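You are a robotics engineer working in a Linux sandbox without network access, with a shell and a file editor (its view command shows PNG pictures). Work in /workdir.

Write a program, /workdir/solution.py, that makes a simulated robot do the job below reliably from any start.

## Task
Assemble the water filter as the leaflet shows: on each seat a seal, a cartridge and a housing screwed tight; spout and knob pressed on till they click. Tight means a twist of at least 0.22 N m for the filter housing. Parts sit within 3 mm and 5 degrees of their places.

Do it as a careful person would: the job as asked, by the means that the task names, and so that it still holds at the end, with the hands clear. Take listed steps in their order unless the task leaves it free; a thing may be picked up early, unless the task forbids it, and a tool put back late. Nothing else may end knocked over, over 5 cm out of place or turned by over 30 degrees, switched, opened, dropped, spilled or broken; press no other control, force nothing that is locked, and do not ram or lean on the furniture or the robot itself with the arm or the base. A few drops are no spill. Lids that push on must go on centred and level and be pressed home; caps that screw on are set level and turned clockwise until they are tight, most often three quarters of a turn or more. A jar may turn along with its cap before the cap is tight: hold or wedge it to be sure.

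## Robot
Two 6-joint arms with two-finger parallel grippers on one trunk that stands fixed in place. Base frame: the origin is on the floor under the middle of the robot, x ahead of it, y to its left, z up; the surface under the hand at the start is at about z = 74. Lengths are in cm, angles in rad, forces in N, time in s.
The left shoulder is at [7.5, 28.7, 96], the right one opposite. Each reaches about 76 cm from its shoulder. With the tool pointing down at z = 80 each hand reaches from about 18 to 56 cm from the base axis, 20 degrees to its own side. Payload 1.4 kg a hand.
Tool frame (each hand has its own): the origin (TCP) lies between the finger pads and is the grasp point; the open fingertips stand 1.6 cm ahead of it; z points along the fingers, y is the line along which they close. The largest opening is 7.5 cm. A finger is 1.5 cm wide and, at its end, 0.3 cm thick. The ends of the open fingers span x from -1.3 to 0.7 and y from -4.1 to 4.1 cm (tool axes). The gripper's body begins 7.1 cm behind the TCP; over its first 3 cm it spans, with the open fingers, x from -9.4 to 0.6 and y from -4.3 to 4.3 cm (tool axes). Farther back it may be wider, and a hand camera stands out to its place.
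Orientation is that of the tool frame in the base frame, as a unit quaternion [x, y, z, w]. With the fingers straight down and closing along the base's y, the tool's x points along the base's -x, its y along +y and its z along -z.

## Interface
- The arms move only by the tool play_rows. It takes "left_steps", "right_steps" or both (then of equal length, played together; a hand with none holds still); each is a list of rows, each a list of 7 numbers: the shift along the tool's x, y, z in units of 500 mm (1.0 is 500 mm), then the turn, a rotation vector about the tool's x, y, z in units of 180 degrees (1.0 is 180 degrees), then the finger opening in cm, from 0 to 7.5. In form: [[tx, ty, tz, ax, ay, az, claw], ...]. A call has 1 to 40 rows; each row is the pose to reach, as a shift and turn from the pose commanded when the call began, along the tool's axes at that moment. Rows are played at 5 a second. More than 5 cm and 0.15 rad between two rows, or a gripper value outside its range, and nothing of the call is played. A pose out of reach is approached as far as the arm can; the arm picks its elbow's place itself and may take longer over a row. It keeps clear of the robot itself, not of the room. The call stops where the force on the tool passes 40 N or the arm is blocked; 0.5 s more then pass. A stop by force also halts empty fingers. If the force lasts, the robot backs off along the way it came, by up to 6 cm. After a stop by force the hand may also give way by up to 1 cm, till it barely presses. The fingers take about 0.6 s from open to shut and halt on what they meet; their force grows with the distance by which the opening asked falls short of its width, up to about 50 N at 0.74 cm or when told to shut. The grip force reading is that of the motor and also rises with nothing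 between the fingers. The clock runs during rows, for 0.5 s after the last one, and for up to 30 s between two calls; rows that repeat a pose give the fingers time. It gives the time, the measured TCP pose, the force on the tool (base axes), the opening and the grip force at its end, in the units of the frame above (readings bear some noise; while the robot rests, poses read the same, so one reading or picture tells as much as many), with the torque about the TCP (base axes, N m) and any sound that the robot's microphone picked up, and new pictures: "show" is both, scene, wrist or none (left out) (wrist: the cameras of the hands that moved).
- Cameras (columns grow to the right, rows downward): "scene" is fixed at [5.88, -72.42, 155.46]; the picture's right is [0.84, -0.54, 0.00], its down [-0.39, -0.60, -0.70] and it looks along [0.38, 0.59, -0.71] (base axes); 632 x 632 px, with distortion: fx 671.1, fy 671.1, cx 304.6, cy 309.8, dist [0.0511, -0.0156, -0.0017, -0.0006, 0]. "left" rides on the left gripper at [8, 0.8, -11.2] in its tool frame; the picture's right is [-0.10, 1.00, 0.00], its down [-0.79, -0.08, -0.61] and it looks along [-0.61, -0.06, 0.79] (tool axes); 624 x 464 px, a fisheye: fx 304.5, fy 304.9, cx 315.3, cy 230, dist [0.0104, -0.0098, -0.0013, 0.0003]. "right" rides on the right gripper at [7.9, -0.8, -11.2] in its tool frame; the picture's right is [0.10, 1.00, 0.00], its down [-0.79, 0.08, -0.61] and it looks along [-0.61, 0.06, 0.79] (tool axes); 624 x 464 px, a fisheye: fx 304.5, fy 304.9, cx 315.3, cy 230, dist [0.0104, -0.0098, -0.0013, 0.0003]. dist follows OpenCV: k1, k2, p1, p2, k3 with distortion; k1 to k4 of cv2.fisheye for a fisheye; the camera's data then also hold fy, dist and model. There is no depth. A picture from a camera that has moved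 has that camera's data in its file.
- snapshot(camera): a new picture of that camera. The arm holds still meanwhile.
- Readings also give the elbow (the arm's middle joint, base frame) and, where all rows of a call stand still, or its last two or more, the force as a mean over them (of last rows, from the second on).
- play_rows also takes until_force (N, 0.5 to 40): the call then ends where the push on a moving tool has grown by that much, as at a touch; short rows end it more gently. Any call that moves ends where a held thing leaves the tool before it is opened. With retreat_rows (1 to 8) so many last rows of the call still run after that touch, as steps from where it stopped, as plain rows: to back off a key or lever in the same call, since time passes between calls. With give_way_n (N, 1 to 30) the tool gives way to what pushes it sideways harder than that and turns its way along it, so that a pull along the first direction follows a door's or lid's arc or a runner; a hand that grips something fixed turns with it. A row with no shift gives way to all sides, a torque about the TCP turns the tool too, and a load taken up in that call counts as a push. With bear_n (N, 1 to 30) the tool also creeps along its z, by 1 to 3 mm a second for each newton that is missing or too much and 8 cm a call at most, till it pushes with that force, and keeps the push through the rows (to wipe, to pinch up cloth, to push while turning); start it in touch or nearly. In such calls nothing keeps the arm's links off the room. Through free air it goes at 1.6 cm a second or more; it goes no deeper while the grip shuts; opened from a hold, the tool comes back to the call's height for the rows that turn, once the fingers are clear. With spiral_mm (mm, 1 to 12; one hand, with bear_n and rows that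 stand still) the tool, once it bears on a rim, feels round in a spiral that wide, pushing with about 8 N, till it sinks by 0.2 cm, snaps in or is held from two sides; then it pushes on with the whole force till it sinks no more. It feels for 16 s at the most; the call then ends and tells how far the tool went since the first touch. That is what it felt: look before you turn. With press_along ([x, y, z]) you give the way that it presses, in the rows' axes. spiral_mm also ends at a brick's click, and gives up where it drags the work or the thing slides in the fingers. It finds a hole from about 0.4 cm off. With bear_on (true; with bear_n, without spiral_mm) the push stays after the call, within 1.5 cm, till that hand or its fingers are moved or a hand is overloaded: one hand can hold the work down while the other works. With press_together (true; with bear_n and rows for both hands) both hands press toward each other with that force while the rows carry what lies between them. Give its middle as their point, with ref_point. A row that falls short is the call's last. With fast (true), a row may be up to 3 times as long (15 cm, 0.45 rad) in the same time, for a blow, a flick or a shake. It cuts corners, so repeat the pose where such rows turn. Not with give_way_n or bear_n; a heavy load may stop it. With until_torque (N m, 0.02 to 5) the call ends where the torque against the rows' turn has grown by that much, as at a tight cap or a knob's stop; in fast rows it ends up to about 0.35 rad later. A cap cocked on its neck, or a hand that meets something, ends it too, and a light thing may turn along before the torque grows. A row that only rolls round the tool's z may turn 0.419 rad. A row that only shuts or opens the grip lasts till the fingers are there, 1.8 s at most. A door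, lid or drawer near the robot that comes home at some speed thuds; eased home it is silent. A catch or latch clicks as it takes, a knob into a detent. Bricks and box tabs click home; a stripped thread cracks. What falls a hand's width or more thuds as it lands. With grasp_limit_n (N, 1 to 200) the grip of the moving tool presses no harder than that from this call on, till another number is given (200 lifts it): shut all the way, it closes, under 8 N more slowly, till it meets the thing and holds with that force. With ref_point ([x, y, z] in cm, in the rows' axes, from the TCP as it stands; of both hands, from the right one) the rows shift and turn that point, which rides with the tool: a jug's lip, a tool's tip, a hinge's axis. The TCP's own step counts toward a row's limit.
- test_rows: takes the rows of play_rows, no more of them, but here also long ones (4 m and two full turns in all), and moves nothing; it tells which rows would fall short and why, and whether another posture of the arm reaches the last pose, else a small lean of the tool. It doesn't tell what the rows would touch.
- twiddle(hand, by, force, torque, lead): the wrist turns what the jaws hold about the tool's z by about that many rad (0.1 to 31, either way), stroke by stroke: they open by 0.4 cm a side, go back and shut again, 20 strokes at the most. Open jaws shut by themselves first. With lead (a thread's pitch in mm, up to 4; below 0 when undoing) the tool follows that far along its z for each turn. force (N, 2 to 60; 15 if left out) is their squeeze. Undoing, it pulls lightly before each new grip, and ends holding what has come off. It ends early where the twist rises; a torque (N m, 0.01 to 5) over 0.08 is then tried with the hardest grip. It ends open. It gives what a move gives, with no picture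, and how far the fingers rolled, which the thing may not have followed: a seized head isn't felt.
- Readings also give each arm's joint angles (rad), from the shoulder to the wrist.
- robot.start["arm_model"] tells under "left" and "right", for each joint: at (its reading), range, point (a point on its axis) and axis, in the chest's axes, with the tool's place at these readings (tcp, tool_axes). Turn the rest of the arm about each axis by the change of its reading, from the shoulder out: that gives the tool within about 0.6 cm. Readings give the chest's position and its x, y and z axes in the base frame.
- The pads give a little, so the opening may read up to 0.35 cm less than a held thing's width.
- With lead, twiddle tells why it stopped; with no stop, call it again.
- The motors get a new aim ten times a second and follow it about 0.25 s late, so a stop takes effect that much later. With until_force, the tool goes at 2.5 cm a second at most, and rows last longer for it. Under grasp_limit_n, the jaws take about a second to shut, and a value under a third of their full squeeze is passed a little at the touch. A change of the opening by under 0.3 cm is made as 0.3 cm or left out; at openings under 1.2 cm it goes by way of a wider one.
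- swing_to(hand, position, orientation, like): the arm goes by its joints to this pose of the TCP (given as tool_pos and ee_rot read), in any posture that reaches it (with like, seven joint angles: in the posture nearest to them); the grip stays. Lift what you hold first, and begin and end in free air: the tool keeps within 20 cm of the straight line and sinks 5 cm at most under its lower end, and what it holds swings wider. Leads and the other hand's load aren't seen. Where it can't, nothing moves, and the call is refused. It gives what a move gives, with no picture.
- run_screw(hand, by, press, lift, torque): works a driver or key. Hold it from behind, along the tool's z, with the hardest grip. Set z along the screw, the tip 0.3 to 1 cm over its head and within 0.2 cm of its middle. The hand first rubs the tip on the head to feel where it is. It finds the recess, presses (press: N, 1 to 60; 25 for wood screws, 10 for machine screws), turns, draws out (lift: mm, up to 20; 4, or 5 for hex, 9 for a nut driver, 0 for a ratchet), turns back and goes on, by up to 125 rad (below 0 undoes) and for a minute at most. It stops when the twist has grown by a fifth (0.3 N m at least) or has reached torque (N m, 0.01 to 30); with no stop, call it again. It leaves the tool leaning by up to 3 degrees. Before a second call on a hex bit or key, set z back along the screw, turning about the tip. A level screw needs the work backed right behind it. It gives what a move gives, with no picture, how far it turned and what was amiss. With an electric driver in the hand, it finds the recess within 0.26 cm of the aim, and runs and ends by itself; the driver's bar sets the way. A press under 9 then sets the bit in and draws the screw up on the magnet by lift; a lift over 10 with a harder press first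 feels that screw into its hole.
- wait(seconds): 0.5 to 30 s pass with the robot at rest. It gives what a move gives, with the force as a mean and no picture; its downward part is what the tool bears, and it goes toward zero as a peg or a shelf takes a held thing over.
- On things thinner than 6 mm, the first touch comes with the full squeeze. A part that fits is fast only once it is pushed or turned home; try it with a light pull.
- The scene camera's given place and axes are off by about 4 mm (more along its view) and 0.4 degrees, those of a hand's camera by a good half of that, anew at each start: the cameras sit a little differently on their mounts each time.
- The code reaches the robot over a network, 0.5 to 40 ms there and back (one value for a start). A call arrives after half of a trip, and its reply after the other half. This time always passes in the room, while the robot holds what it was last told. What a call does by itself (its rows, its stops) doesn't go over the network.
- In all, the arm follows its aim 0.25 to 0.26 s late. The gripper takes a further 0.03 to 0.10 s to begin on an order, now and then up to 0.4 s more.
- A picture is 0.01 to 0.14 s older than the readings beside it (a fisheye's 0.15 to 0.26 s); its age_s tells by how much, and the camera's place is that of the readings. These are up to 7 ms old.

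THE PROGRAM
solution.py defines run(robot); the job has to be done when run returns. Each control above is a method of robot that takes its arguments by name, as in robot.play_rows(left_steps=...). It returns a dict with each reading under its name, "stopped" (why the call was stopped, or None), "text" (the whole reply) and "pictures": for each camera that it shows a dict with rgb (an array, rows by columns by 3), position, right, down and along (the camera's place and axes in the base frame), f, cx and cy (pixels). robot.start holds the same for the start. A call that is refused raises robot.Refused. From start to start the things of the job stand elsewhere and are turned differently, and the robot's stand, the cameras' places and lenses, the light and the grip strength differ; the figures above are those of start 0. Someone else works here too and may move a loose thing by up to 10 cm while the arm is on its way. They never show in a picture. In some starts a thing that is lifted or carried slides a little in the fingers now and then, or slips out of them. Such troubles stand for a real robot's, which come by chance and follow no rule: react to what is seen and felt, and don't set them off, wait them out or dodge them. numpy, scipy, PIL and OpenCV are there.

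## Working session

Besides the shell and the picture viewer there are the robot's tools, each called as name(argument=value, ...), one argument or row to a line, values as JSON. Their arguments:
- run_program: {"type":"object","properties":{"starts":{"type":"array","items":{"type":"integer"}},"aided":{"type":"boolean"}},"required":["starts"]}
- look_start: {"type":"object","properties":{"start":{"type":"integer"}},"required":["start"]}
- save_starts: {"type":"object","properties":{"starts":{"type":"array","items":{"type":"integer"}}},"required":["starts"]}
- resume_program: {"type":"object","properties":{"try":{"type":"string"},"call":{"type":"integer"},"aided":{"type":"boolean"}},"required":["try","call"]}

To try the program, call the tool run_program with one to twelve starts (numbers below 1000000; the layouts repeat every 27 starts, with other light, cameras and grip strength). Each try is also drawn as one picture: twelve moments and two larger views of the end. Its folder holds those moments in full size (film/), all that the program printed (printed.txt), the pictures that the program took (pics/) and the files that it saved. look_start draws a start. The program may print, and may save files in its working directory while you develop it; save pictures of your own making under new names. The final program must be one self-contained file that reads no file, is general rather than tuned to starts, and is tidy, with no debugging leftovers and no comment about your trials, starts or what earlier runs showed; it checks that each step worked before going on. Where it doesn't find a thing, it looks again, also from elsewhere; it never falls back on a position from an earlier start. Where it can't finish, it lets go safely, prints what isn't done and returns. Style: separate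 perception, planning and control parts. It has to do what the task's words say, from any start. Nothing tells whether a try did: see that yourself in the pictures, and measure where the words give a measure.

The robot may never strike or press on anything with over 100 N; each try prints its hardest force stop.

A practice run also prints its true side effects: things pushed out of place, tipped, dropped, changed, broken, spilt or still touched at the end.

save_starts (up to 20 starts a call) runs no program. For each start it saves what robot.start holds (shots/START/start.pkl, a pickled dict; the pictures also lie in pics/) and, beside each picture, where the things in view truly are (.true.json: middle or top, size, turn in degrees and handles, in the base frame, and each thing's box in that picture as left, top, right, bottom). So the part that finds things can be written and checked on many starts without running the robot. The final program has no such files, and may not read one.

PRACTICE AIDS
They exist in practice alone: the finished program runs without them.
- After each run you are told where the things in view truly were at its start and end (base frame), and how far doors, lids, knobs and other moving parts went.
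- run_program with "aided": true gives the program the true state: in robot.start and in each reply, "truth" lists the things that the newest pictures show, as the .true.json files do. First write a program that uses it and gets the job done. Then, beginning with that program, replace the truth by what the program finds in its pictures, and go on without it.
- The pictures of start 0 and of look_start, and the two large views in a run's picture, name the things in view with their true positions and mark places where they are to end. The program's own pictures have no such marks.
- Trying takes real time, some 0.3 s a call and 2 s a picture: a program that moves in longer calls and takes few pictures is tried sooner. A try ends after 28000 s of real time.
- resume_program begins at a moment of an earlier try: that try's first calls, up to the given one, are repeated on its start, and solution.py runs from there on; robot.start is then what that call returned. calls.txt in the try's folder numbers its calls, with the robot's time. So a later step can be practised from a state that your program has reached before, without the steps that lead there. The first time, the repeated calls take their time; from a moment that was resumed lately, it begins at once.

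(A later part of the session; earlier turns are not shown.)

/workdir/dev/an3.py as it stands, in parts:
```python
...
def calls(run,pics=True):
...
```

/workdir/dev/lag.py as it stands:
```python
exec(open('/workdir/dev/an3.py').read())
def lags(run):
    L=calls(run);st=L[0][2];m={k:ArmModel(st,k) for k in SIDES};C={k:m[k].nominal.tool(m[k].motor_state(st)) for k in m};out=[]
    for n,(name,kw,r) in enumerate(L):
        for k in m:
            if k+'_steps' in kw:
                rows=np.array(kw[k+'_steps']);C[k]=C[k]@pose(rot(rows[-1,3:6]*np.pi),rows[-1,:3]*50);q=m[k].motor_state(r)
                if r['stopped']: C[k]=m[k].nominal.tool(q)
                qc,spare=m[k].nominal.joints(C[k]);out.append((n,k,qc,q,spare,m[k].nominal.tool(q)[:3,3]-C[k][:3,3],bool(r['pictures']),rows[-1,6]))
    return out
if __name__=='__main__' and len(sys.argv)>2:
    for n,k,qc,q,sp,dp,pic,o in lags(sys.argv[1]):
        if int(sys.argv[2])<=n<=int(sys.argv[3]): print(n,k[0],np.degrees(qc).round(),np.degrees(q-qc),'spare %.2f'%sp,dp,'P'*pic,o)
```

```bash
cd /workdir && python3 - <<'E'
exec(open('/workdir/dev/lag.py').read())
L=calls('027_start21')
for n in (123,124,125,126,128,129,130): r=L[n][2];print(n,r['right_contact_force'],r['right_ft_torque'],[k for k in r if not k.startswith(('left','right','chest')) and k not in('text','truth','pictures','stopped','time')])
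print([l for l in L[124][2]['text'].split('\n') if 'allow' in l])
A=[]
for run in ('027_start1','027_start12','027_start18','027_start21'):
    for n,k,qc,q,sp,dp,pic,o in lags(run):
        if pic and abs(np.degrees(q-qc)[3])>.8: print(run[9:],n,k[0],np.degrees(qc).round(),np.degrees(q-qc)[1:5].round(1),o)
        elif pic: A.append(np.degrees(qc))
A=np.array(A);print(A[A[:,3]>-19].round()[:,2:].astype(int).tolist())
E
```

```text
123 [0.8, 1.5, 0.9] [-0.03, 0.03, 0.0] []
124 [-2.8, -1.9, -1.3] [0.12, -0.23, 0.0] []
125 [-3.1, -1.0, -0.6] [-0.01, -0.07, -0.01] []
126 [4.7, 2.9, 1.5] [0.03, -0.04, -0.05] []
128 [-3.4, -1.3, -1.9] [0.3, -0.32, 0.07] []
129 [0.3, -1.0, -0.3] [0.01, 0.02, 0.02] []
130 [-2.7, -2.4, -1.6] [0.1, -0.19, -0.03] []
["right joints allow a turn about the tool's z of: [0.175, -0.175]"]
1 53 l [-21.  56. -45. -23. -13.  -6.] [ 1.1 -1.5  1.   0. ] 1.3
1 93 l [-40.  56. -41. -59.   0.   5.] [ 0.6 -0.3  0.8 -0.2] 0.0
1 95 l [-40.  56. -40. -60.   0.   5.] [ 1.  -0.7  1.1 -0.3] 0.0
1 97 l [-40.  57. -37. -64.   0.   5.] [ 0.2 -0.   1.   0.1] 0.0
1 102 l [ -1.  54. -33. -39.  25.  60.] [ 0.6 -1.5  0.9  0.2] 5.8
1 143 l [-27.  45. -21. -47.   6.  21.] [ 0.1 -0.6  0.9 -0.1] 0.0
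1 262 l [ 10. -11.  48. -67. -14. -20.] [-0.3 -0.4  1.1  0.7] 4.6
1 263 l [  13.   13.   63. -119.  -25.  -24.] [-0.8  0.3  1.   0.4] 4.6
1 266 l [   9.   14.   57. -115.  -22.  -21.] [-0.7  0.2  0.9  0.9] 0.0
1 267 l [-47.  57. -45. -44.   8.  62.] [ 1.6 -2.9  2.  -0.2] 0.0
1 268 l [-51.  68. -51. -63.  18.  22.] [ 1.5 -2.4  1.8 -0.1] 0.0
1 269 l [-51.  68. -49. -66.  18.  23.] [ 0.9 -2.1  1.9  0.1] 0.0
1 271 l [-50.  70. -53. -63.  17.  23.] [ 0.6 -1.8  1.3 -0. ] 0.0
1 272 l [-51.  70. -47. -69.  18.  22.] [ 0.8 -3.5  3.4  0.1] 0.0
1 278 r [  10.   46.  -30.  -17.   -2. -101.] [ 0.6 -1.8  1.3 -0.1] 4.6
1 279 r [ -4.  30.  -2. -43.  24. -30.] [ 0.8 -1.6  1.4  0.1] 4.6
1 280 r [ 10.  49. -25. -24.  -2. -98.] [ 0.5 -1.2  0.9 -0.2] 4.6
12 149 l [-14.  28.  -7. -31. -30. -29.] [-0.6  1.2 -1.2  0.5] 7.4
12 220 r [-28.  54. -13. -22.  31. -23.] [ 0.4  0.3 -0.9 -0.5] 0.0
12 270 l [ 40.  53.   8. -31. -69.  58.] [-0.7  2.6 -3.   0.2] 0.0
12 289 l [-38.  45. -34. -12.  10. 100.] [ 1.2 -2.5  1.4 -0.3] 7.4
12 331 l [-38.  45. -34. -12.  10. 100.] [ 0.8 -1.3  0.9 -0.4] 7.4
12 373 l [-38.  45. -34. -13.  10. 100.] [ 1.2 -2.6  1.4 -0.2] 7.4
12 391 l [ 15.  55. -47. -19. -29. -73.] [-3.5  7.  -3.5  0.2] 4.6
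12 392 l [ 12.  66. -44. -32. -38. -77.] [-2.7  5.9 -3.4  0.3] 4.6
12 395 l [ 10.  66. -44. -33. -38. -73.] [-2.9  5.5 -3.1  0.2] 0.0
12 396 l [-58.  31.  -3. -49.  24.  55.] [ 1.  -1.5  1.4  0.4] 0.0
12 397 l [-56.  44. -11. -51.  36.  68.] [ 0.7 -1.5  1.7  0.2] 0.0
12 398 l [-57.  44. -10. -52.  35.  69.] [ 1.  -2.   2.2  0.1] 0.0
12 399 l [-56.  44. -10. -52.  34.  68.] [ 0.8 -1.4  1.6  0.3] 0.0
12 400 l [-56.  46.  -9. -55.  33.  68.] [-0.2 -2.   1.8  1.1] 0.0
12 401 l [-56.  45. -10. -52.  34.  68.] [ 0.9 -1.5  1.8  0.2] 0.0
12 402 l [-56.  47. -10. -54.  33.  68.] [-0.2 -1.9  1.6  0.8] 0.0
12 403 l [-56.  45. -11. -51.  34.  68.] [ 1.1 -1.8  2.   0.3] 0.0
12 404 l [-56.  46.  -8. -55.  33.  68.] [ 0.7 -1.3  1.   0.9] 0.0
12 435 r [  45.   25.   35. -110.  -44.  -32.] [-0.4 -0.2 -1.7 -0.9] 0.0
12 438 r [  44.   24.   34. -106.  -43.  -33.] [-0.3 -0.3 -1.6 -0.7] 0.0
12 442 r [  44.   24.   34. -106.  -42.  -34.] [-0.5 -0.3 -2.3 -1.2] 0.0
12 444 r [  44.   25.   33. -104.  -42.  -34.] [-0.5 -0.1 -2.4 -1.2] 0.0
12 447 r [  45.   25.   36. -109.  -43.  -33.] [-0.5 -0.3 -2.1 -0.8] 0.0
12 454 r [  45.   25.   36. -110.  -43.  -33.] [-0.1 -0.6 -2.4 -1.2] 0.0
12 457 r [  45.   25.   36. -110.  -43.  -32.] [-0.4 -0.3 -2.4 -0.7] 0.0
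12 460 r [  46.   24.   37. -112.  -44.  -33.] [-0.3 -0.5 -2.3 -1.2] 0.0
12 461 r [  45.   20.   34. -102.  -42.  -34.] [ 0.9  0.5 -0.8  0.4] 0.0
12 464 r [  45.   25.   36. -110.  -44.  -33.] [-0.4 -0.4 -2.3 -1.1] 0.0
12 467 r [  45.   24.   37. -110.  -43.  -32.] [-0.1 -0.6 -2.4 -0.8] 0.0
12 483 r [  44.   21.   32. -101.  -42.  -33.] [ 1.1  0.7 -1.   0.3] 0.0
12 485 r [  44.   25.   34. -105.  -42.  -34.] [-0.2 -0.6 -2.  -1. ] 0.0
12 488 r [  44.   25.   33. -105.  -41.  -34.] [-0.4 -0.4 -2.3 -0.6] 0.0
12 490 r [  45.   24.   36. -108.  -43.  -34.] [-0.1 -0.4 -2.2 -1.5] 0.0
12 493 r [  45.   25.   35. -109.  -44.  -33.] [-0.1 -0.6 -2.4 -1.3] 0.0
12 495 r [  45.   24.   36. -108.  -43.  -33.] [ 0.5  0.2 -1.1 -0.6] 0.0
12 515 l [-51.  37. -24. -41.  16.  33.] [ 1.1 -1.8  1.4  0.5] 3.0
12 516 l [-63.  53. -25. -39.  63.  84.] [ 1.6 -3.3  4.  -0. ] 3.0
12 522 l [-51.  37. -27. -39.  16.  33.] [ 1.  -1.2  1.   0.4] 3.0
12 523 l [-60.  33.  17. -98.  51.  41.] [ 0.7 -1.4  1.9  0.9] 3.0
18 80 l [-31.  60. -43. -70.  14.  13.] [ 0.4 -0.2  1.2 -0.3] 0.0
18 81 l [-31.  61. -41. -73.  14.  13.] [ 0.8 -0.2  1.  -0.1] 0.0
18 82 l [-31.  60. -41. -72.  14.  13.] [ 0.6  0.1  1.  -0.2] 0.0
18 84 l [-31.  62. -44. -71.  14.  13.] [ 0.5 -0.7  1.3 -0.2] 0.0
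18 87 l [-30.  64. -42. -75.  14.  13.] [ 0.  -0.4  1.8  0. ] 0.0
18 98 l [-16.  48. -20. -79. -21. -16.] [ 0.4 -0.4  1.2  0.3] 0.0
18 100 l [-16.  48. -18. -81. -21. -16.] [ 0.5 -0.3  0.9  0.2] 0.0
18 101 l [-16.  50. -18. -84. -21. -16.] [ 0.1 -0.2  1.2 -0.2] 0.0
18 111 l [-10.  58. -46. -45. -19. -27.] [ 0.8 -1.7  1.2  0.1] 0.0
18 115 l [ -9.  54. -38. -52. -20. -26.] [ 0.6 -0.6  0.9  0.1] 0.0
18 117 l [ -9.  55. -34. -58. -20. -27.] [-1.1 -0.4 -0.8 -0.4] 0.0
18 142 l [ -7.  44. -30. -58. -26. -25.] [ 0.6 -0.6  1.1  0.1] 0.0
18 174 l [ -0.  32.   6. -80. -19.  69.] [-0.5  0.7 -0.8  0.5] 7.4
18 176 l [-29.  59. -41. -43.  58.  62.] [ 0.6 -1.1  1.2  0.4] 7.4
18 185 l [-13.  41. -24. -47.   7.  57.] [-1.1  1.8 -1.2  1. ] 7.4
18 186 l [-12.  42. -26. -46.   6.  56.] [-0.9  1.5 -1.   0.9] 7.4
18 198 l [-12.  42. -26. -46.   7.  56.] [-0.8  1.4 -0.9  0.5] 7.4
18 215 l [-29.  60. -41. -44.  58.  63.] [ 1.  -1.6  1.6  0.4] 7.4
18 246 l [ -0.  32.   7. -80. -19.  69.] [-1.1  2.5 -2.4  0.8] 7.4
18 247 l [-18.  54. -49. -31.  16.  29.] [-1.9  4.2 -2.7  1.1] 7.4
18 248 l [-29.  59. -41. -43.  57.  62.] [ 0.7 -1.5  1.6  1.1] 7.4
18 262 l [ -0.  32.   7. -80. -19.  69.] [-1.   2.2 -2.5  1.3] 7.4
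18 272 r [ 33.  50. -37. -71. -25. -16.] [ 0.6 -0.3  0.9  0.2] 0.0
18 274 r [ 32.  57. -33. -80. -23. -17.] [ 0.2 -0.3  0.9  0.2] 0.0
18 341 r [ 15.  42. -12. -75.  22. -66.] [ 0.5 -0.2  1.4  0.4] 7.4
18 347 r [ 54.  66. -44. -62.  18.  25.] [-1.4  4.2 -1.5  0.9] 0.0
18 350 r [ 20.  50. -15. -80.   8.  10.] [ 0.6 -0.2  0.9  0.4] 0.0
18 354 r [ 15.  53. -40. -41.  21.  42.] [ 0.6 -1.2  1.5  0.3] 4.6
18 355 r [ 18.  58. -40. -48.  19.  35.] [ 0.7 -0.7  1.3  0.1] 4.6
18 362 r [  1.  10.  29. -44.   1. -30.] [ 0.6 -0.8  1.  -0.1] 2.4
18 363 r [-16.  40.  19. -37.  20. -34.] [ 0.7 -1.1  1.5 -1.2] 2.4
18 366 r [-13.  35.  27. -41.  20. -36.] [ 0.6 -1.2  1.5 -1.1] 0.0
18 367 r [ 18.  43. -32. -47.  -1. -46.] [ 1.1 -0.3  1.3  0.5] 0.0
18 369 r [ 27.  51. -23. -87. -29. -19.] [0.4 0.3 1.  0.8] 0.0
18 370 r [ 27.  52. -25. -83. -28. -20.] [0.7 0.3 1.1 1. ] 0.0
18 378 r [ 27.  51. -22. -87. -28. -20.] [0.3 0.7 1.  0.9] 0.0
18 385 r [  6.  62. -41. -64.  56.  49.] [ 0.9 -1.3  2.1  0.5] 3.0
18 392 r [ 10.  51. -42. -48.  33.  86.] [ 1.3 -1.3  1.7  0.4] 3.0
18 393 r [  6.  62. -41. -65.  56.  48.] [ 1.3 -2.7  3.5  0.3] 3.0
21 62 l [-45.  56. -37. -53.  -2.   0.] [ 0.2 -0.3  1.1  0.1] 0.0
21 88 l [-24.  39.  -9. -47. -30. -63.] [-1.9 -0.3  1.1 -0.8] 0.0
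21 90 l [-24.  40. -10. -46. -30. -63.] [-1.7 -0.7  1.4 -0.5] 0.0
21 124 r [ 35.  52. -48.  -7.  13. 100.] [-0.1 -0.6 -2.7  0.1] 7.4
21 130 r [ 35.  52. -47.  -8.  12. 100.] [-0.2 -0.4 -2.2 -0.2] 7.4
21 135 r [ 35.  52. -48.  -7.  12. 100.] [ 0.1 -0.2 -2.3  0. ] 7.4
21 141 r [ 35.  52. -47.  -8.  12. 100.] [-0.2  0.2 -1.5  0.1] 7.4
21 175 r [ 23.  41. -29. -22.  32.  76.] [ 1.2 -2.   1.4  0.1] 7.4
21 176 r [ 35.  51. -46.  -8.  13.  99.] [ 0.4 -0.2 -1.2 -0.1] 7.4
21 189 r [ 22.  32.  27. -40. -17.  34.] [ 0.6 -0.3 -1.  -0.1] 0.0
21 190 r [ 53.  35. -21. -37. -22. -53.] [-0.7  1.9 -1.   0.9] 0.0
21 191 r [ 54.  44. -24. -53. -54. -59.] [-0.8  2.2 -1.7  1.1] 0.0
21 193 r [ 54.  48. -13. -69. -54. -59.] [-0.5  1.6 -1.   0.9] 0.0
21 232 r [  9.  50. -17. -69.  -5. -14.] [ 1.7 -2.4  1.1  0.7] 7.4
21 235 r [  8.  55. -28. -64.  -5. -14.] [ 1.9 -2.7  1.8  0.6] 0.0
21 243 l [  7.  45.  10. -32. -30.  46.] [-0.9  2.2 -1.6 -0.4] 7.4
21 246 l [  3.  41.  17. -37. -32.  50.] [-0.8  2.  -1.9  0.1] 0.0
21 247 l [-53.  38. -26. -39.  17.  34.] [ 1.1 -1.   1.   0.5] 0.0
21 248 l [-55.  42. -25. -60.  40.  37.] [ 1.3 -2.1  2.3  0.1] 0.0
21 250 l [-54.  49. -21. -67.  37.  39.] [ 1.3 -1.4  1.7  0.5] 0.0
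21 251 l [-53.  50. -23. -65.  36.  39.] [ 1.3 -1.8  2.1  0.3] 0.0
21 252 l [-52.  53. -30. -59.  32.  40.] [ 1.2 -1.7  2.1  0.2] 0.0
21 253 l [-51.  54. -30. -59.  31.  40.] [ 0.9 -2.2  1.8  0.5] 0.0
21 294 l [-54.  43. -21. -52.  12.  66.] [ 1.3 -2.3  1.5  0.1] 0.0
21 295 l [-59.  57. -28. -69.  29.  32.] [ 1.9 -3.5  2.5  0.3] 0.0
21 296 l [-59.  57. -25. -74.  29.  31.] [ 2.  -3.2  2.4  0.4] 0.0
21 297 l [-59.  57. -27. -71.  28.  32.] [ 1.7 -3.2  2.2  0.2] 0.0
21 298 l [-59.  58. -26. -73.  29.  31.] [ 1.7 -3.2  2.2  0.3] 0.0
21 299 l [-59.  59. -25. -76.  29.  31.] [ 0.5 -3.4  1.9  0.8] 0.0
21 300 l [-58.  57. -26. -72.  28.  32.] [ 1.9 -3.1  2.2  0.4] 0.0
21 301 l [-58.  58. -28. -71.  28.  32.] [ 1.7 -3.2  2.1  0.1] 0.0
21 302 l [-59.  57. -25. -74.  29.  31.] [ 2.  -3.5  2.5  0.4] 0.0
21 303 l [-58.  59. -26. -75.  28.  31.] [ 0.9 -3.7  1.4  0.8] 0.0
21 304 l [-59.  57. -27. -72.  28.  32.] [ 1.8 -2.9  2.   0.2] 0.0
21 305 l [-59.  59. -26. -74.  29.  32.] [ 0.8 -3.1  0.9  1. ] 0.0
21 306 l [-59.  57. -26. -74.  29.  31.] [ 1.9 -3.   2.   0.4] 0.0
21 307 l [-58.  58. -24. -76.  29.  31.] [ 0.8 -3.2  1.3  0.8] 0.0
21 308 l [-59.  56. -24. -75.  29.  31.] [ 1.7 -2.6  1.9  0.5] 0.0
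21 309 l [-59.  59. -24. -78.  30.  31.] [ 0.8 -3.1  1.   1. ] 0.0
21 311 l [-54.  44. -22. -52.  11.  66.] [ 1.6 -2.3  1.4  0.3] 0.0
21 312 l [-61.  64. -43. -54.  39.  48.] [ 2.8 -5.   3.3  0.1] 0.0
21 313 l [-61.  66. -44. -54.  39.  48.] [ 2.5 -5.   3.5  0.2] 0.0
21 314 l [-61.  66. -44. -55.  40.  47.] [ 2.4 -4.8  3.2  0.1] 0.0
21 315 l [-61.  68. -43. -56.  39.  48.] [ 1.8 -5.8  2.8  1.1] 0.0
21 316 l [-61.  66. -45. -53.  39.  48.] [ 2.8 -6.   3.9  0.2] 0.0
21 317 l [-61.  66. -43. -54.  39.  48.] [ 2.4 -5.   3.5  0.3] 0.0
21 318 l [-61.  67. -42. -58.  40.  48.] [ 1.6 -5.9  3.   1. ] 0.0
21 319 l [-61.  66. -44. -55.  40.  48.] [ 2.4 -4.4  2.5  0.2] 0.0
21 320 l [-61.  66. -45. -54.  40.  48.] [ 3.  -6.2  4.2  0.1] 0.0
21 321 l [-61.  65. -41. -57.  41.  47.] [ 2.8 -6.   4.3  0.2] 0.0
21 322 l [-61.  66. -39. -60.  41.  47.] [ 1.2 -4.9  2.5  1.1] 0.0
21 323 l [-61.  65. -42. -57.  40.  47.] [ 2.6 -5.5  3.8  0.2] 0.0
21 324 l [-61.  65. -37. -62.  41.  47.] [ 1.8 -4.4  3.3  0.2] 0.0
21 338 r [-47.  39.  18. -41.  25. -46.] [ 1.6 -2.6  1.3 -0.2] 2.4
21 341 r [-44.  35.  25. -48.  26. -49.] [ 1.7 -2.7  1.3 -0.5] 0.0
21 343 r [ 26.  31.  -6. -33. -39. -91.] [-0.3  1.1 -1.5  0.6] 0.0
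21 344 r [ 28.  33.  -6. -33. -44. -93.] [-0.3  1.  -1.6  0.5] 0.0
21 345 r [ 27.  33.  -6. -33. -42. -92.] [ 0.   0.9 -1.3  0.3] 0.0
21 346 r [ 26.  32.  -7. -33. -40. -91.] [-0.2  1.2 -1.6  0.4] 0.0
21 347 r [ 26.  35.  -3. -38. -41. -91.] [ 0.   0.8 -1.7  0.5] 0.0
21 351 r [  4.  27. -13. -30.  30.  64.] [ 1.1 -1.3  1.2  0.4] 3.0
21 353 r [ 27.  29. -16. -28. -26. -74.] [-0.2  0.6 -1.   0.3] 3.0
21 354 r [ 32.  18. -20. -18. -24. -63.] [-0.8  1.2 -1.   0.3] 3.0
[[-4, -19, 11, 41], [-20, -16, -13, -63], [10, -15, -3, -19], [-5, -18, -11, -41], [-21, -15, 14, 63], [8, -15, 4, 19], [-32, -16, 9, 90], [-16, -12, 13, 53], [-16, -17, -13, -53], [8, -12, -3, -6], [-20, -8, -15, -49], [-20, -13, 11, 56], [5, -9, 0, 8], [-48, -12, 51, 89], [-21, -16, -13, -62], [9, -17, -3, -19], [-21, -16, 13, 62], [9, -17, 3, 18], [-35, -19, -15, -74], [-42, -18, -1, -67], [-21, -18, 30, -20], [-18, -18, 65, 109], [-21, -16, -13, -63], [10, -16, -4, -19], [-19, -18, 13, 62], [11, -18, 3, 18], [-21, -19, 0, 98], [-20, -16, -13, -63], [9, -16, -4, -19], [-21, -16, 13, 63], [9, -16, 3, 19], [-39, -19, -24, -72], [-31, -17, 31, 78], [-31, -18, 32, 78], [-31, -18, 32, 78], [-40, -8, 9, 104]]
```

```bash
cd /workdir && wc -l src/*.py && cat src/c1_parts.py src/c2_kinds.py
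```

```text
   141 src/a_geometry.py
   137 src/b_arm.py
   199 src/c1_parts.py
   288 src/c2_kinds.py
   201 src/d1_vision.py
   298 src/d2_find.py
    81 src/d3_follow.py
   215 src/e_plan.py
   184 src/f_paths.py
   246 src/h_control.py
   254 src/i_skills.py
   127 src/j_task.py
  2371 total


# ======================================================================================
# Models of the parts. A part's frame has its origin in the face that is set down on the
# filter base, and z up. The base's frame has x toward the tap end.
# ======================================================================================

TABLE = 74.0
BASE_LEVEL, DECK, NECK_TOP, PEG_TOP = TABLE + 0.5, 3.1, 4.5, 6.1
NECK_RADIUS, PEG_RADIUS, HOUSING_HOME = 2.31, 0.59, 3.6
SEATS = (-11.5, -2.7, 6.1)
KNOB_STEM, SPOUT_STUB = np.array([13.5, -3.03, 4.85]), np.array([13.5, 2.26, 5.6])
SEAL_INNER, SEAL_OUTER, SEAL_HEIGHT = 2.4, 2.85, 0.5
BEND, HOLDER_PEG = np.array([3.0, 0, 12.6]), np.array([-3.0, 0, 3])
SEEN, WOOD, FOREIGN, TIMBER, RED, ORANGE, BLUE, BLACK, PALE, GREY = 2 ** np.arange(10, dtype=np.uint16)

# For each sort of edge: a mix of red, green and blue that is higher inside, whether its sign is
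# to be trusted, the least slope that counts and how far off (pixels) it may be found.
EDGES = {
    "deck": (0, 0, 1, True, 12, 1), "foot": (-0.4, 0, 1, True, 4, 1), "dot": (0, 0, -1, True, 8, 1),
    "shade": (-0.3, -0.5, -0.2, True, 2, 1), "any": (0.3, 0.5, 0.2, False, 3, 1), "brass": (1, 1, -2, True, 12, 1),
    "red": (1, -1.8, 0, True, 8, 1), "blue": (-1, 0, 1, True, 7, 1), "orange": (1, 0, -2, True, 9, 1),
    "black": (-0.6, -0.4, 0, True, 5, 1), "white": (0, 0.3, 0.7, False, 4, 1), "clear": (-0.55, 0, 1, True, 2, 2),
    "collar": (-1, 0, 1, True, 5, 3.5), "chrome": (-0.5, 0.5, 0.5, False, 4, 1.3),
    "timber": (0.4, 0.6, 0, True, 4, 1), "finger": (-0.6, -0.3, -0.1, True, 5, 1),
}


@dataclass
class Outline:
    """Points on the outline of a thing, the outline's direction there and the way out of the thing."""
    points: np.ndarray
    tangents: np.ndarray
    outward: np.ndarray
    sorts: np.ndarray

    def __getitem__(self, keep):
        return Outline(self.points[keep], self.tangents[keep], self.outward[keep], self.sorts[keep])

    def moved(self, T):
        return Outline(apply(T, self.points), self.tangents @ T[:3, :3].T, self.outward @ T[:3, :3].T, self.sorts)

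    @cached_property
    def table(self):
        return np.array([EDGES[sort] for sort in self.sorts], np.float32).reshape(-1, 6)

    def facing(self, eye):
        return self[dot(eye - self.points, self.outward) > 0]


def edge(sort, points, tangents, outward):
    points, tangents, outward = np.broadcast_arrays(points, tangents, outward)
    return Outline(points, tangents, outward, np.full(len(points), sort))


def joined(outlines):
    return Outline(*[np.concatenate([getattr(o, name) for o in outlines])
                     for name in ("points", "tangents", "outward", "sorts")])


def segment(sort, a, b, count, outward):
    t = 0.1 + 0.8 * (np.arange(count)[:, None] + 0.5) / count
    return edge(sort, a + t * (b - a), unit(b - a), outward)


def spokes(count):
    return rz(np.arange(count) * 2 * np.pi / count) @ X


def circle(sort, centre, radius, count):
    out = spokes(count)
    return edge(sort, centre + radius * out, np.cross(Z, out), out)


def swept(sort, eye, spine, out, width, low, high, fillet, inner=False):
    """Outline of a rounded section, `width` deep, that is swept along a level curve."""
    tangents = np.cross(Z, out)
    normal = unit(np.cross(tangents, spine + (low + high) / 2 * Z - eye))
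    normal *= np.where((dot(normal, out) > 0) != inner, 1, -1)[:, None]
    points = spine - (width - fillet if inner else fillet) * out + fillet * normal
    points[:, 2] += np.where(normal[:, 2] > 0, high - fillet, low + fillet)
    return edge(sort, points, tangents, normal)


def rims(sort, eye, radius, low, high, fillet, count, wall=None):
    """Outline of the ends of a cylinder or, with a wall, of the hole in it."""
    out = spokes(count)
    return swept(sort, eye, radius * out, out, wall, low, high, fillet, wall is not None)


def flanks(sort, eye, centre, radius, low, high, count):
    """The two straight sides of an upright cylinder."""
    way = (eye - centre)[:2]
    spread = np.arccos(min(radius / norm(way), 1))
    out = rz(np.arctan2(way[1], way[0]) + np.repeat([spread, -spread], count)) @ X
    heights = np.tile(np.linspace(low, high, count), 2)[:, None]
    return edge(sort, centre * [1, 1, 0] + radius * out + heights * Z, Z, out)


def deck_border():
    """Points round the base's body, and the way out at each."""
    points, outs = [], []
    for quarter in range(4):
        a, b, count = (16.5, 5.5, 18) if quarter % 2 == 0 else (5.5, 16.5, 58)
        along = ((np.arange(count) + 0.5) / count * 2 - 1)[:, None] * (b - 1.87)
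        corner = rz((np.arange(6) + 0.5) * np.pi / 12) @ X
        R = rz(quarter * np.pi / 2).T
        points += [(a * X + along * Y) @ R, (1.87 * corner + [a - 1.87, b - 1.87, 0]) @ R]
        outs += [np.tile(X, (count, 1)) @ R, corner @ R]
    return np.vstack(points), np.vstack(outs)


DECK_BORDER = deck_border()


def base_body_outline(eye):
    border, out = DECK_BORDER
    near = dot(eye - border, out) > 0
    return joined([swept("deck", eye, border, out, 0, 0, DECK, 0.3)[~near],
                   edge("foot", border, np.cross(Z, out), out - Z)[near]]
                  + [circle("dot", np.array([x, -4.2, DECK]), 0.7, 14) for x in SEATS])


def deck_outline(eye):
    border, out = DECK_BORDER
    return edge("deck", border - 0.1 * out + (DECK - 0.1) * Z, np.cross(Z, out), out)


def base_outline(eye):
    pieces = [base_body_outline(eye), flanks("brass", eye, KNOB_STEM, 0.37, 4.0, 4.6, 4)]
    for x in SEATS:
        pieces += [circle("shade", x * X + DECK * Z, NECK_RADIUS, 30).facing(eye),
                   flanks("any", eye, x * X, PEG_RADIUS, NECK_TOP + 0.3, PEG_TOP - 0.4, 4)]
    return joined(pieces)


def seal_outline(eye):
    return joined([rims("red", eye, SEAL_OUTER, 0, SEAL_HEIGHT, 0.12, 48),
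                   rims("red", eye, SEAL_OUTER, 0, SEAL_HEIGHT, 0.12, 40, SEAL_OUTER - SEAL_INNER)])


def cartridge_outline(colour, eye):
    return joined([rims(colour, eye, 1.9, 0.3 * (colour == "orange"), 7.5, 0.3, 40),
                   flanks(colour, eye, 0 * X, 1.84, 0.8, 6.4, 14)])


def knob_outline(eye):
    return joined([rims("blue", eye, 1.37, 0, 1.9, 0.12, 40), flanks("blue", eye, 0 * X, 1.37, 0.3, 1.6, 6)])


def housing_outline(eye):
    out = spokes(40)
    near = dot(eye - 2.8 * out, out) > 0
    mouth = edge("blue", 2.81 * out, np.cross(Z, out), -Z)
    sort, radius = ("collar", 2.6) if eye[2] > 2.5 else ("blue", 2.81)
    shoulder = edge(sort, radius * out + 1.6 * Z, np.cross(Z, out), Z)
    dome = rims("clear", eye, 2.59, 1.6, 9.7, 0.55, 24)
    return joined([mouth[near | (eye[2] < 0)], shoulder[near], flanks("blue", eye, 0 * X, 2.83, 0.2, 1.4, 5),
                   flanks("clear", eye, 0 * X, 2.6, 2.8, 8.8, 10), dome[dome.points[:, 2] > 5]])


def spout_spine():
    """Points along the middle of the spout's tube, and its direction at each."""
    turn = ry(np.linspace(0, np.pi, 17))
    points = [np.linspace(4.4, 12, 14)[:, None] * Z, BEND - 3 * turn @ X, [[6, 0, 12], [6, 0, 11.5]]]
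    return np.vstack(points), np.vstack([np.tile(Z, (14, 1)), turn @ Z, [-Z, -Z]])


SPOUT_SPINE = spout_spine()


def spout_outline(eye):
    spine, way = SPOUT_SPINE
    side = unit(np.cross(way, spine - eye))
    flange = rims("chrome", eye, 1.27, 0, 0.5, 0.05, 24)
    return joined([edge("chrome", spine + 0.38 * s * side, way, s * side) for s in (1, -1)]
                  + [flanks("chrome", eye, 0 * X, 1.03, 1.0, 2.6, 6), flange[flange.points[:, 2] < 0.25]])


def board_outline(length, width, eye):
    corners = np.array([[1, 1], [-1, 1], [-1, -1], [1, -1], [1, 1]]) @ [X * length / 2, Y * width / 2] + Z
    return joined([segment("timber", a, b, int(norm(b - a) * 1.3), np.cross(unit(b - a), Z))
                   for a, b in itertools.pairwise(corners)])


def holder_outline(eye):
    return joined([board_outline(12, 7, eye), flanks("shade", eye, HOLDER_PEG, 0.5, 1.2, 2.2, 12)])


def finger_outline(hand, eye):
    """The wide open fingers and their rack, in the tool's frame; `hand` is 1 for left, -1 for right."""
    rim = np.array([[-4.1, 3.94, -2.24], [-0.75, 3.79, 1.66], [0.51, 3.81, 1.71], [0.53, 4.08, 1.76],
                    [0.52, 4.58, -0.99], [0.51, 6.04, -4.45], [0.96, 5.92, -5.58]])
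    rack = np.array([[0.65, 0.6, -6.34], [0.64, 3, -6.33], [0.6, 0.24, -6.5], [0.01, 0.25, -7.11]]) * [1, hand, 1]
    pieces = [segment("finger", *rack[:2], 10, Z), segment("finger", *rack[2:], 4, -hand * Y)]
    for mirror in ([1, 1, 1], [1, -1, 1]):
        pieces += [segment("finger", a * mirror, b * mirror, count, out * mirror)
                   for a, b, count, out in zip(rim, rim[1:], (16, 4, 3, 10, 12, 5), (-Y, -Y, Z, Y, Y, Y))]
    return joined(pieces)


@dataclass
class Solid:
    """An upright box with rounded upright edges, or only its wall. A cylinder is one, too."""
    frame: np.ndarray
    half: np.ndarray
    corner: float = 0.0
    wall: float = 0.0

    def moved(self, T):
        return Solid(T @ self.frame, self.half, self.corner, self.wall)

    def grown(self, margin):
        return Solid(self.frame, self.half + margin, self.corner + margin, self.wall and self.wall + 2 * margin)

    def distance(self, points):
        p = abs((points - self.frame[:3, 3]) @ self.frame[:3, :3]) - self.half
        x, y, z = p[..., 0] + self.corner, p[..., 1] + self.corner, p[..., 2]
        side = np.hypot(np.maximum(x, 0), np.maximum(y, 0)) + np.minimum(np.maximum(x, y), 0) - self.corner
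        if self.wall:
            side = abs(side + self.wall / 2) - self.wall / 2
        return np.hypot(np.maximum(side, 0), np.maximum(z, 0)) + np.minimum(np.maximum(side, z), 0)

    def surface(self, margin):
        """Points round the solid, a margin outside it."""
        out = spokes(12) @ rz(np.pi / 12)
        ring = np.sign(out) * (self.half - self.corner) + (self.corner + margin) * out
        ring = np.vstack([ring + t * (np.roll(ring, 1, 0) - ring) for t in (0, 1 / 3, 2 / 3)])
        heights = np.linspace(-1, 1, 2 + int(self.half[2] / 3)) * (self.half[2] + margin)
        return apply(self.frame, (ring + heights[:, None, None] * Z).reshape(-1, 3))


def box(x, y, z, corner=0.0):
    spans = np.array([x, y, z], float)
    return Solid(pose(p=spans.mean(1)), np.ptp(spans, axis=1) / 2, corner)


def cylinder(radius, low, high, centre=0 * X, wall=0.0):
    middle = [centre[0], centre[1], (low + high) / 2]
    return Solid(pose(p=middle), np.array([radius, radius, (high - low) / 2]), radius, wall)


def rod(radius, a, b):
    return cylinder(radius, 0, norm(b - a)).moved(pose(turn_onto(Z, unit(b - a)), a))


def balls(radius, points):
    points = np.asarray(points, float).reshape(-1, 3)
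    return np.c_[points, np.full(len(points), radius)]


def column(radius, low, high):
    """Balls that fill a cylinder."""
    size = min(radius / 2, (high - low) / 2)
    heights = np.linspace(low + size, high - size, 1 + int((high - low) / size / 2))
    return balls(size, (radius - size) * spokes(8) + heights[:, None, None] * Z)


@dataclass
class Grasps:
    """Ways to hold a part: the tool's pose in the part's frame, the openings and a price for each."""
    poses: np.ndarray
    width: np.ndarray
    opening: np.ndarray
    price: np.ndarray

    def __add__(self, other):
        return Grasps(*map(np.concatenate, zip(vars(self).values(), vars(other).values())))


def grasps(rows):
    return Grasps(*map(np.array, zip(*rows)))


def across(height, lean, depth, turn=0):
    """The tool's pose when it leans by an angle and its fingertips reach past a point on the axis."""
    return pose(rz(turn * DEG) @ ry(-lean * DEG) @ DOWN, height * Z) @ pose(p=(depth - 1.6) * Z)


def pinch(lean, below):
    """The tool's pose across a wall that runs along x, with the lower corner of the fingertips below z = 0."""
    corner = [0.3 * np.sign(lean), 0, -below]
    return pose(ry(-lean * DEG) @ DOWN, corner) @ pose(p=[-0.65 * np.sign(lean), 0, -1.6])


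LEANS = (-135, -120, -105, -90, -75, -60, -45, -30, -15, 0, 10, 20, 30, 38, 45, 52, 60, 68, 75, 82, 90, 105, 120, 135)


@dataclass(eq=False)
class Kind:
    """All that is known of a sort of thing."""
    name: str
    outline: object           # gives the outline as seen from an eye
    solids: list
    paints: list              # colours, each with the solids that show it
    rests: tuple = (pose(),)  # its poses at rest on a level surface at height 0
    balls: np.ndarray = None
    grasps: Grasps = None
    squeeze: float = 30.0
    round: bool = False       # a turn about its z changes nothing
    floors: tuple = (0,)      # heights above the table at which it may rest
    sure: float = 0.5         # the share of its outline that must be found
    turning: Grasps = None    # ways to turn or press it on its site

    @cached_property
    def centre(self):
        points = np.vstack([solid.surface(0) for solid in self.solids])
        return (points.min(0) + points.max(0)) / 2


def lying(radius):
    return pose(ry(np.pi / 2), radius * Z)


def cartridge(name, colour):
    body = [cylinder(1.9, 0, 7.5)]
    return Kind(name + " cartridge", partial(cartridge_outline, name), body, [(colour, body)],
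                (pose(), lying(1.9)), column(1.9, 0, 7.5),
                grasps((across(height, lean, 1.2), 3.7, 5.8, 0.2 * (height < 6) + abs(lean) / 150)
                       for height in (6, 4.5) for lean in LEANS), round=True)


def seal():
    ring = [cylinder(SEAL_OUTER, 0, SEAL_HEIGHT, wall=SEAL_OUTER - SEAL_INNER)]
    return Kind("seal", seal_outline, ring, [(RED, ring)], (pose(),), balls(0.3, 2.63 * spokes(16) + 0.25 * Z),
                grasps((shifted(pinch(lean, below), 2.68 * side * Y), 0.47, 1.3, abs(lean - 10) / 100 + 1.5 * (below < 0))
                       for lean in (-10, 10, 20, 30, 38, 45, 52, 58) for side in (1, -1) for below in (0.35, -0.08)),
                squeeze=12, round=True, floors=(1.6, 0, 4.2))


def housing():
    collar, body = cylinder(2.85, 0, 1.6), cylinder(2.7, 1.6, 9.9)
    return Kind("housing", housing_outline, [collar, body], [(BLUE, [collar]), (GREY, [body])],
                (lying(2.8), pose()), column(2.85, 0, 10),
                grasps((across(height, lean, 1.3), 5.54, opening, abs(height - 7) / 15 + (opening < 7) / 2)
                       for height in (7.8, 6.3, 4.5) for lean in LEANS for opening in (7.4, 6.4)), round=True,
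                turning=grasps((across(height, lean, 1.3), 5.54, opening, 7.4 - opening + (height < 7.5) / 4)
                               for height in (7.6, 6.8) for lean in (0, 10, 20, 30, 38, 45, 52, 60)
                               for opening in (7.4, 6.8)))


def knob():
    body = [cylinder(1.38, 0, 1.9)]
    return Kind("knob", knob_outline, body, [(BLUE, body)], (pose(), lying(1.38)), column(1.38, 0, 1.9),
                grasps((across(1.25, lean, 0.45), 2.68, 4.6, abs(lean - 10) / 100) for lean in LEANS), round=True,
                turning=grasps((across(1.25, lean, 0.45), 2.68, 4.6, lean / 40) for lean in (0, 10, 20, 30, 38, 45, 52)))


def spout():
    spine, way = SPOUT_SPINE
    tube = [rod(0.45, a, b) for a, b in itertools.pairwise(spine[[0, 14, 18, 22, 26, 30, 32]])]
    socket = [cylinder(1.45, 0, 0.5), cylinder(1.25, 0, 3.2), cylinder(0.8, 3.2, 4.4)]
    places = [pose(np.c_[along * way[i], np.cross(face * Y, along * way[i]), face * Y], spine[i])
              for i in (2, 4, 9, 16, 19, 22, 25, 28, 31) for along in (1, -1) for face in (1, -1)]
    return Kind("spout", spout_outline, socket + tube, [(GREY, socket[:2]), (GREY, tube)],
                tuple(pose(ry(93.5 * DEG) @ rz(side * np.pi / 2), 1.4 * Z) for side in (1, -1)),
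                np.vstack([balls(1.3, np.array([[1.2], [2.6]]) * Z), balls(0.55, spine[::2])]),
                grasps((place @ pinch(lean, below), 0.78, 2.4, (below < 0.5) / 2 + (norm(place[:3, 3] - 6 * Z) / 8) ** 2)
                       for place in places for lean in (-28, -22, -15, 0, 15, 28, 38, 45, 52) for below in (0.8, 0.35)),
                squeeze=200, floors=(0, 1), sure=0.3,
                turning=grasps((across(height, lean, 1.0), 0.78, 3.0, (lean - 62) / 30 + (height > 6) / 3)
                               for height in (5.3, 6.3) for lean in (63, 68, 75)))


def filter_base():
    body = box((-16.5, 16.5), (-5.5, 5.5), (-0.5, DECK), 1.87)
    fittings = [rod(0.8, np.array([-18.5, 0, 1.5]), 1.5 * Z - 16 * X), cylinder(0.4, DECK, KNOB_STEM[2], KNOB_STEM),
                cylinder(0.5, DECK, SPOUT_STUB[2], SPOUT_STUB)]
    seats = [cylinder(radius, DECK, top, x * X) for x in SEATS
             for radius, top in ((NECK_RADIUS, NECK_TOP), (PEG_RADIUS, PEG_TOP))]
    return Kind("filter base", base_outline, [body] + fittings + seats, [(PALE, [body])], (pose(p=0.5 * Z),))


def board(name, outline, length, fittings):
    plate = box((-length / 2, length / 2), (-3.5, 3.5), (0, 1))
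    return Kind(name, outline, [plate] + fittings, [(TIMBER, [plate])], sure=0.55)


SEAL, HOUSING, KNOB, SPOUT, BASE = seal(), housing(), knob(), spout(), filter_base()
CARTRIDGES = (cartridge("white", PALE), cartridge("black", BLACK), cartridge("orange", ORANGE))
SEAL_REST = board("seal rest", partial(board_outline, 25, 7), 25,
                  [box((-12.5, 12.5), sorted((0.95 * side, 1.48 * side)), (0, 1.6)) for side in (1, -1)])
HOLDER = board("spout holder", holder_outline, 12, [cylinder(0.55, 0, HOLDER_PEG[2], HOLDER_PEG)])
INVENTORY = {HOUSING: 3, **dict.fromkeys(CARTRIDGES, 1), KNOB: 1, SEAL: 3, SPOUT: 1, SEAL_REST: 1, HOLDER: 1}
SITES = ([(f"seal on seat {n + 1}", SEAL, x * X, NECK_TOP, DECK) for n, x in enumerate(SEATS)]
         + [(kind.name, kind, x * X, PEG_TOP, 4.6) for kind, x in zip(CARTRIDGES, SEATS)]
         + [(f"housing on seat {n + 1}", HOUSING, x * X, 12.1, 4.3) for n, x in enumerate(SEATS)]
         + [("knob", KNOB, KNOB_STEM, KNOB_STEM[2], 3.85), ("spout", SPOUT, SPOUT_STUB, SPOUT_STUB[2], 3.85)])
FURNITURE = [box((-100, 200), (-200, 200), (0, TABLE)), box((-50, 16.5), (-45, 45), (0, 88.5)), cylinder(8, 88, 170),
             cylinder(6, 88, 100, [6, 29]), cylinder(6, 88, 100, [6, -29])]

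LOOSE, LOST, HELD, FITTED = "loose", "lost", "held", "fitted"


@dataclass(eq=False)
class Thing:
    kind: Kind
    pose: np.ndarray          # if it is lost, where it was last
    state: str = LOOSE

    @property
    def centre(self):
        return apply(self.pose, self.kind.centre)

    @property
    def solids(self):
        return [solid.moved(self.pose) for solid in self.kind.solids]


@dataclass(eq=False)
class Site:
    """A place on the filter base, with the heights of a part's underside as it goes on."""
    name: str
    kind: Kind
    spot: np.ndarray
    entry: float              # here it meets what it goes over
    rest: float               # this far it sinks without force
    thing: Thing = None

    def pose(self, base, height):
        return base @ pose(p=[self.spot[0], self.spot[1], height])


class World:
    """What is known of the table and of the things on it."""

    def __init__(self):
        self.base, self.things = None, []
        self.walls = list(FURNITURE)
        self.table = np.zeros((0, 3))     # points well inside the table's edges

    def all(self, *states, kind=None):
        return [thing for thing in self.things if thing.state in states and kind in (None, thing.kind)]

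    def lacks(self, kind):
        return len(self.all(LOOSE, HELD, FITTED, kind=kind)) < INVENTORY[kind]

    def add(self, thing):
        """Enters a thing that has been found, in place of the nearest lost one of its kind."""
        lost = self.all(LOST, kind=thing.kind)
        if lost:
            self.things.remove(min(lost, key=lambda other: norm(other.centre - thing.centre)))
        self.things.append(thing)

    def solids(self, *without):
        """The obstacles. A lost thing counts as one until it has been found elsewhere."""
        things = [thing for thing in self.all(LOOSE, LOST, FITTED) if thing not in without]
        return self.walls + [solid for thing in things for solid in thing.solids]

    def blockers(self, thing):
        """The solids that may hide a part of a thing."""
        return [solid.grown(0.25 * (thing is self.base)) for other in self.all(LOOSE, FITTED)
                if other is not thing and norm(other.centre - thing.centre) < 32
                and (other.kind is not SEAL or thing is self.base) for solid in other.solids]

    def place_base(self, base):
        if self.base is None:
            self.base = Thing(BASE, base, FITTED)
            self.things.append(self.base)
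        move = base @ inv(self.base.pose)
        for thing in self.all(FITTED):
            thing.pose = move @ thing.pose


def clearance(points, radii, solids, limit=3.0):
    """How far each ball stays from the nearest solid, up to a limit."""
    flat = points.reshape(-1, 3)
    radii = np.broadcast_to(radii, points.shape[:-1]).ravel()
    least = np.full(len(flat), float(limit))
    low, high = (flat.T - radii - limit).copy(), (flat.T + radii + limit).copy()
    lowest, highest = low.min(1, initial=np.inf), high.max(1, initial=-np.inf)
    for solid in solids:
        extent, middle = abs(solid.frame[:3, :3]) @ solid.half, solid.frame[:3, 3]
        if (lowest < middle + extent).all() and (highest > middle - extent).all():
            near = np.flatnonzero(((low < (middle + extent)[:, None]) & (high > (middle - extent)[:, None])).all(0))
            least[near] = np.minimum(least[near], solid.distance(flat[near]) - radii[near])
    return least.reshape(points.shape[:-1])


def arm_solids(model, q):
    """A generous hull of a whole arm."""
    frames = model.frames(q)
    joints = [frames[0][:3, 3] - 7 * Z, frames[1][:3, 3], frames[2][:3, 3], apply(frames[2], [6, 0, 6]),
              frames[3][:3, 3], apply(frames[-1], [-4.4, 0, -14])]
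    hand = [box((-10, 1.5), (-6.5, 6.5), (-17, -5)), box((-5, 1), (-5.5, 5.5), (-5, 2)), box((0, 11), (-2, 2), (-14, -9))]
    return ([rod(5, a - 3 * unit(b - a), b + 3 * unit(b - a)) for a, b in itertools.pairwise(joints)]
            + [solid.moved(frames[-1]) for solid in hand])
```

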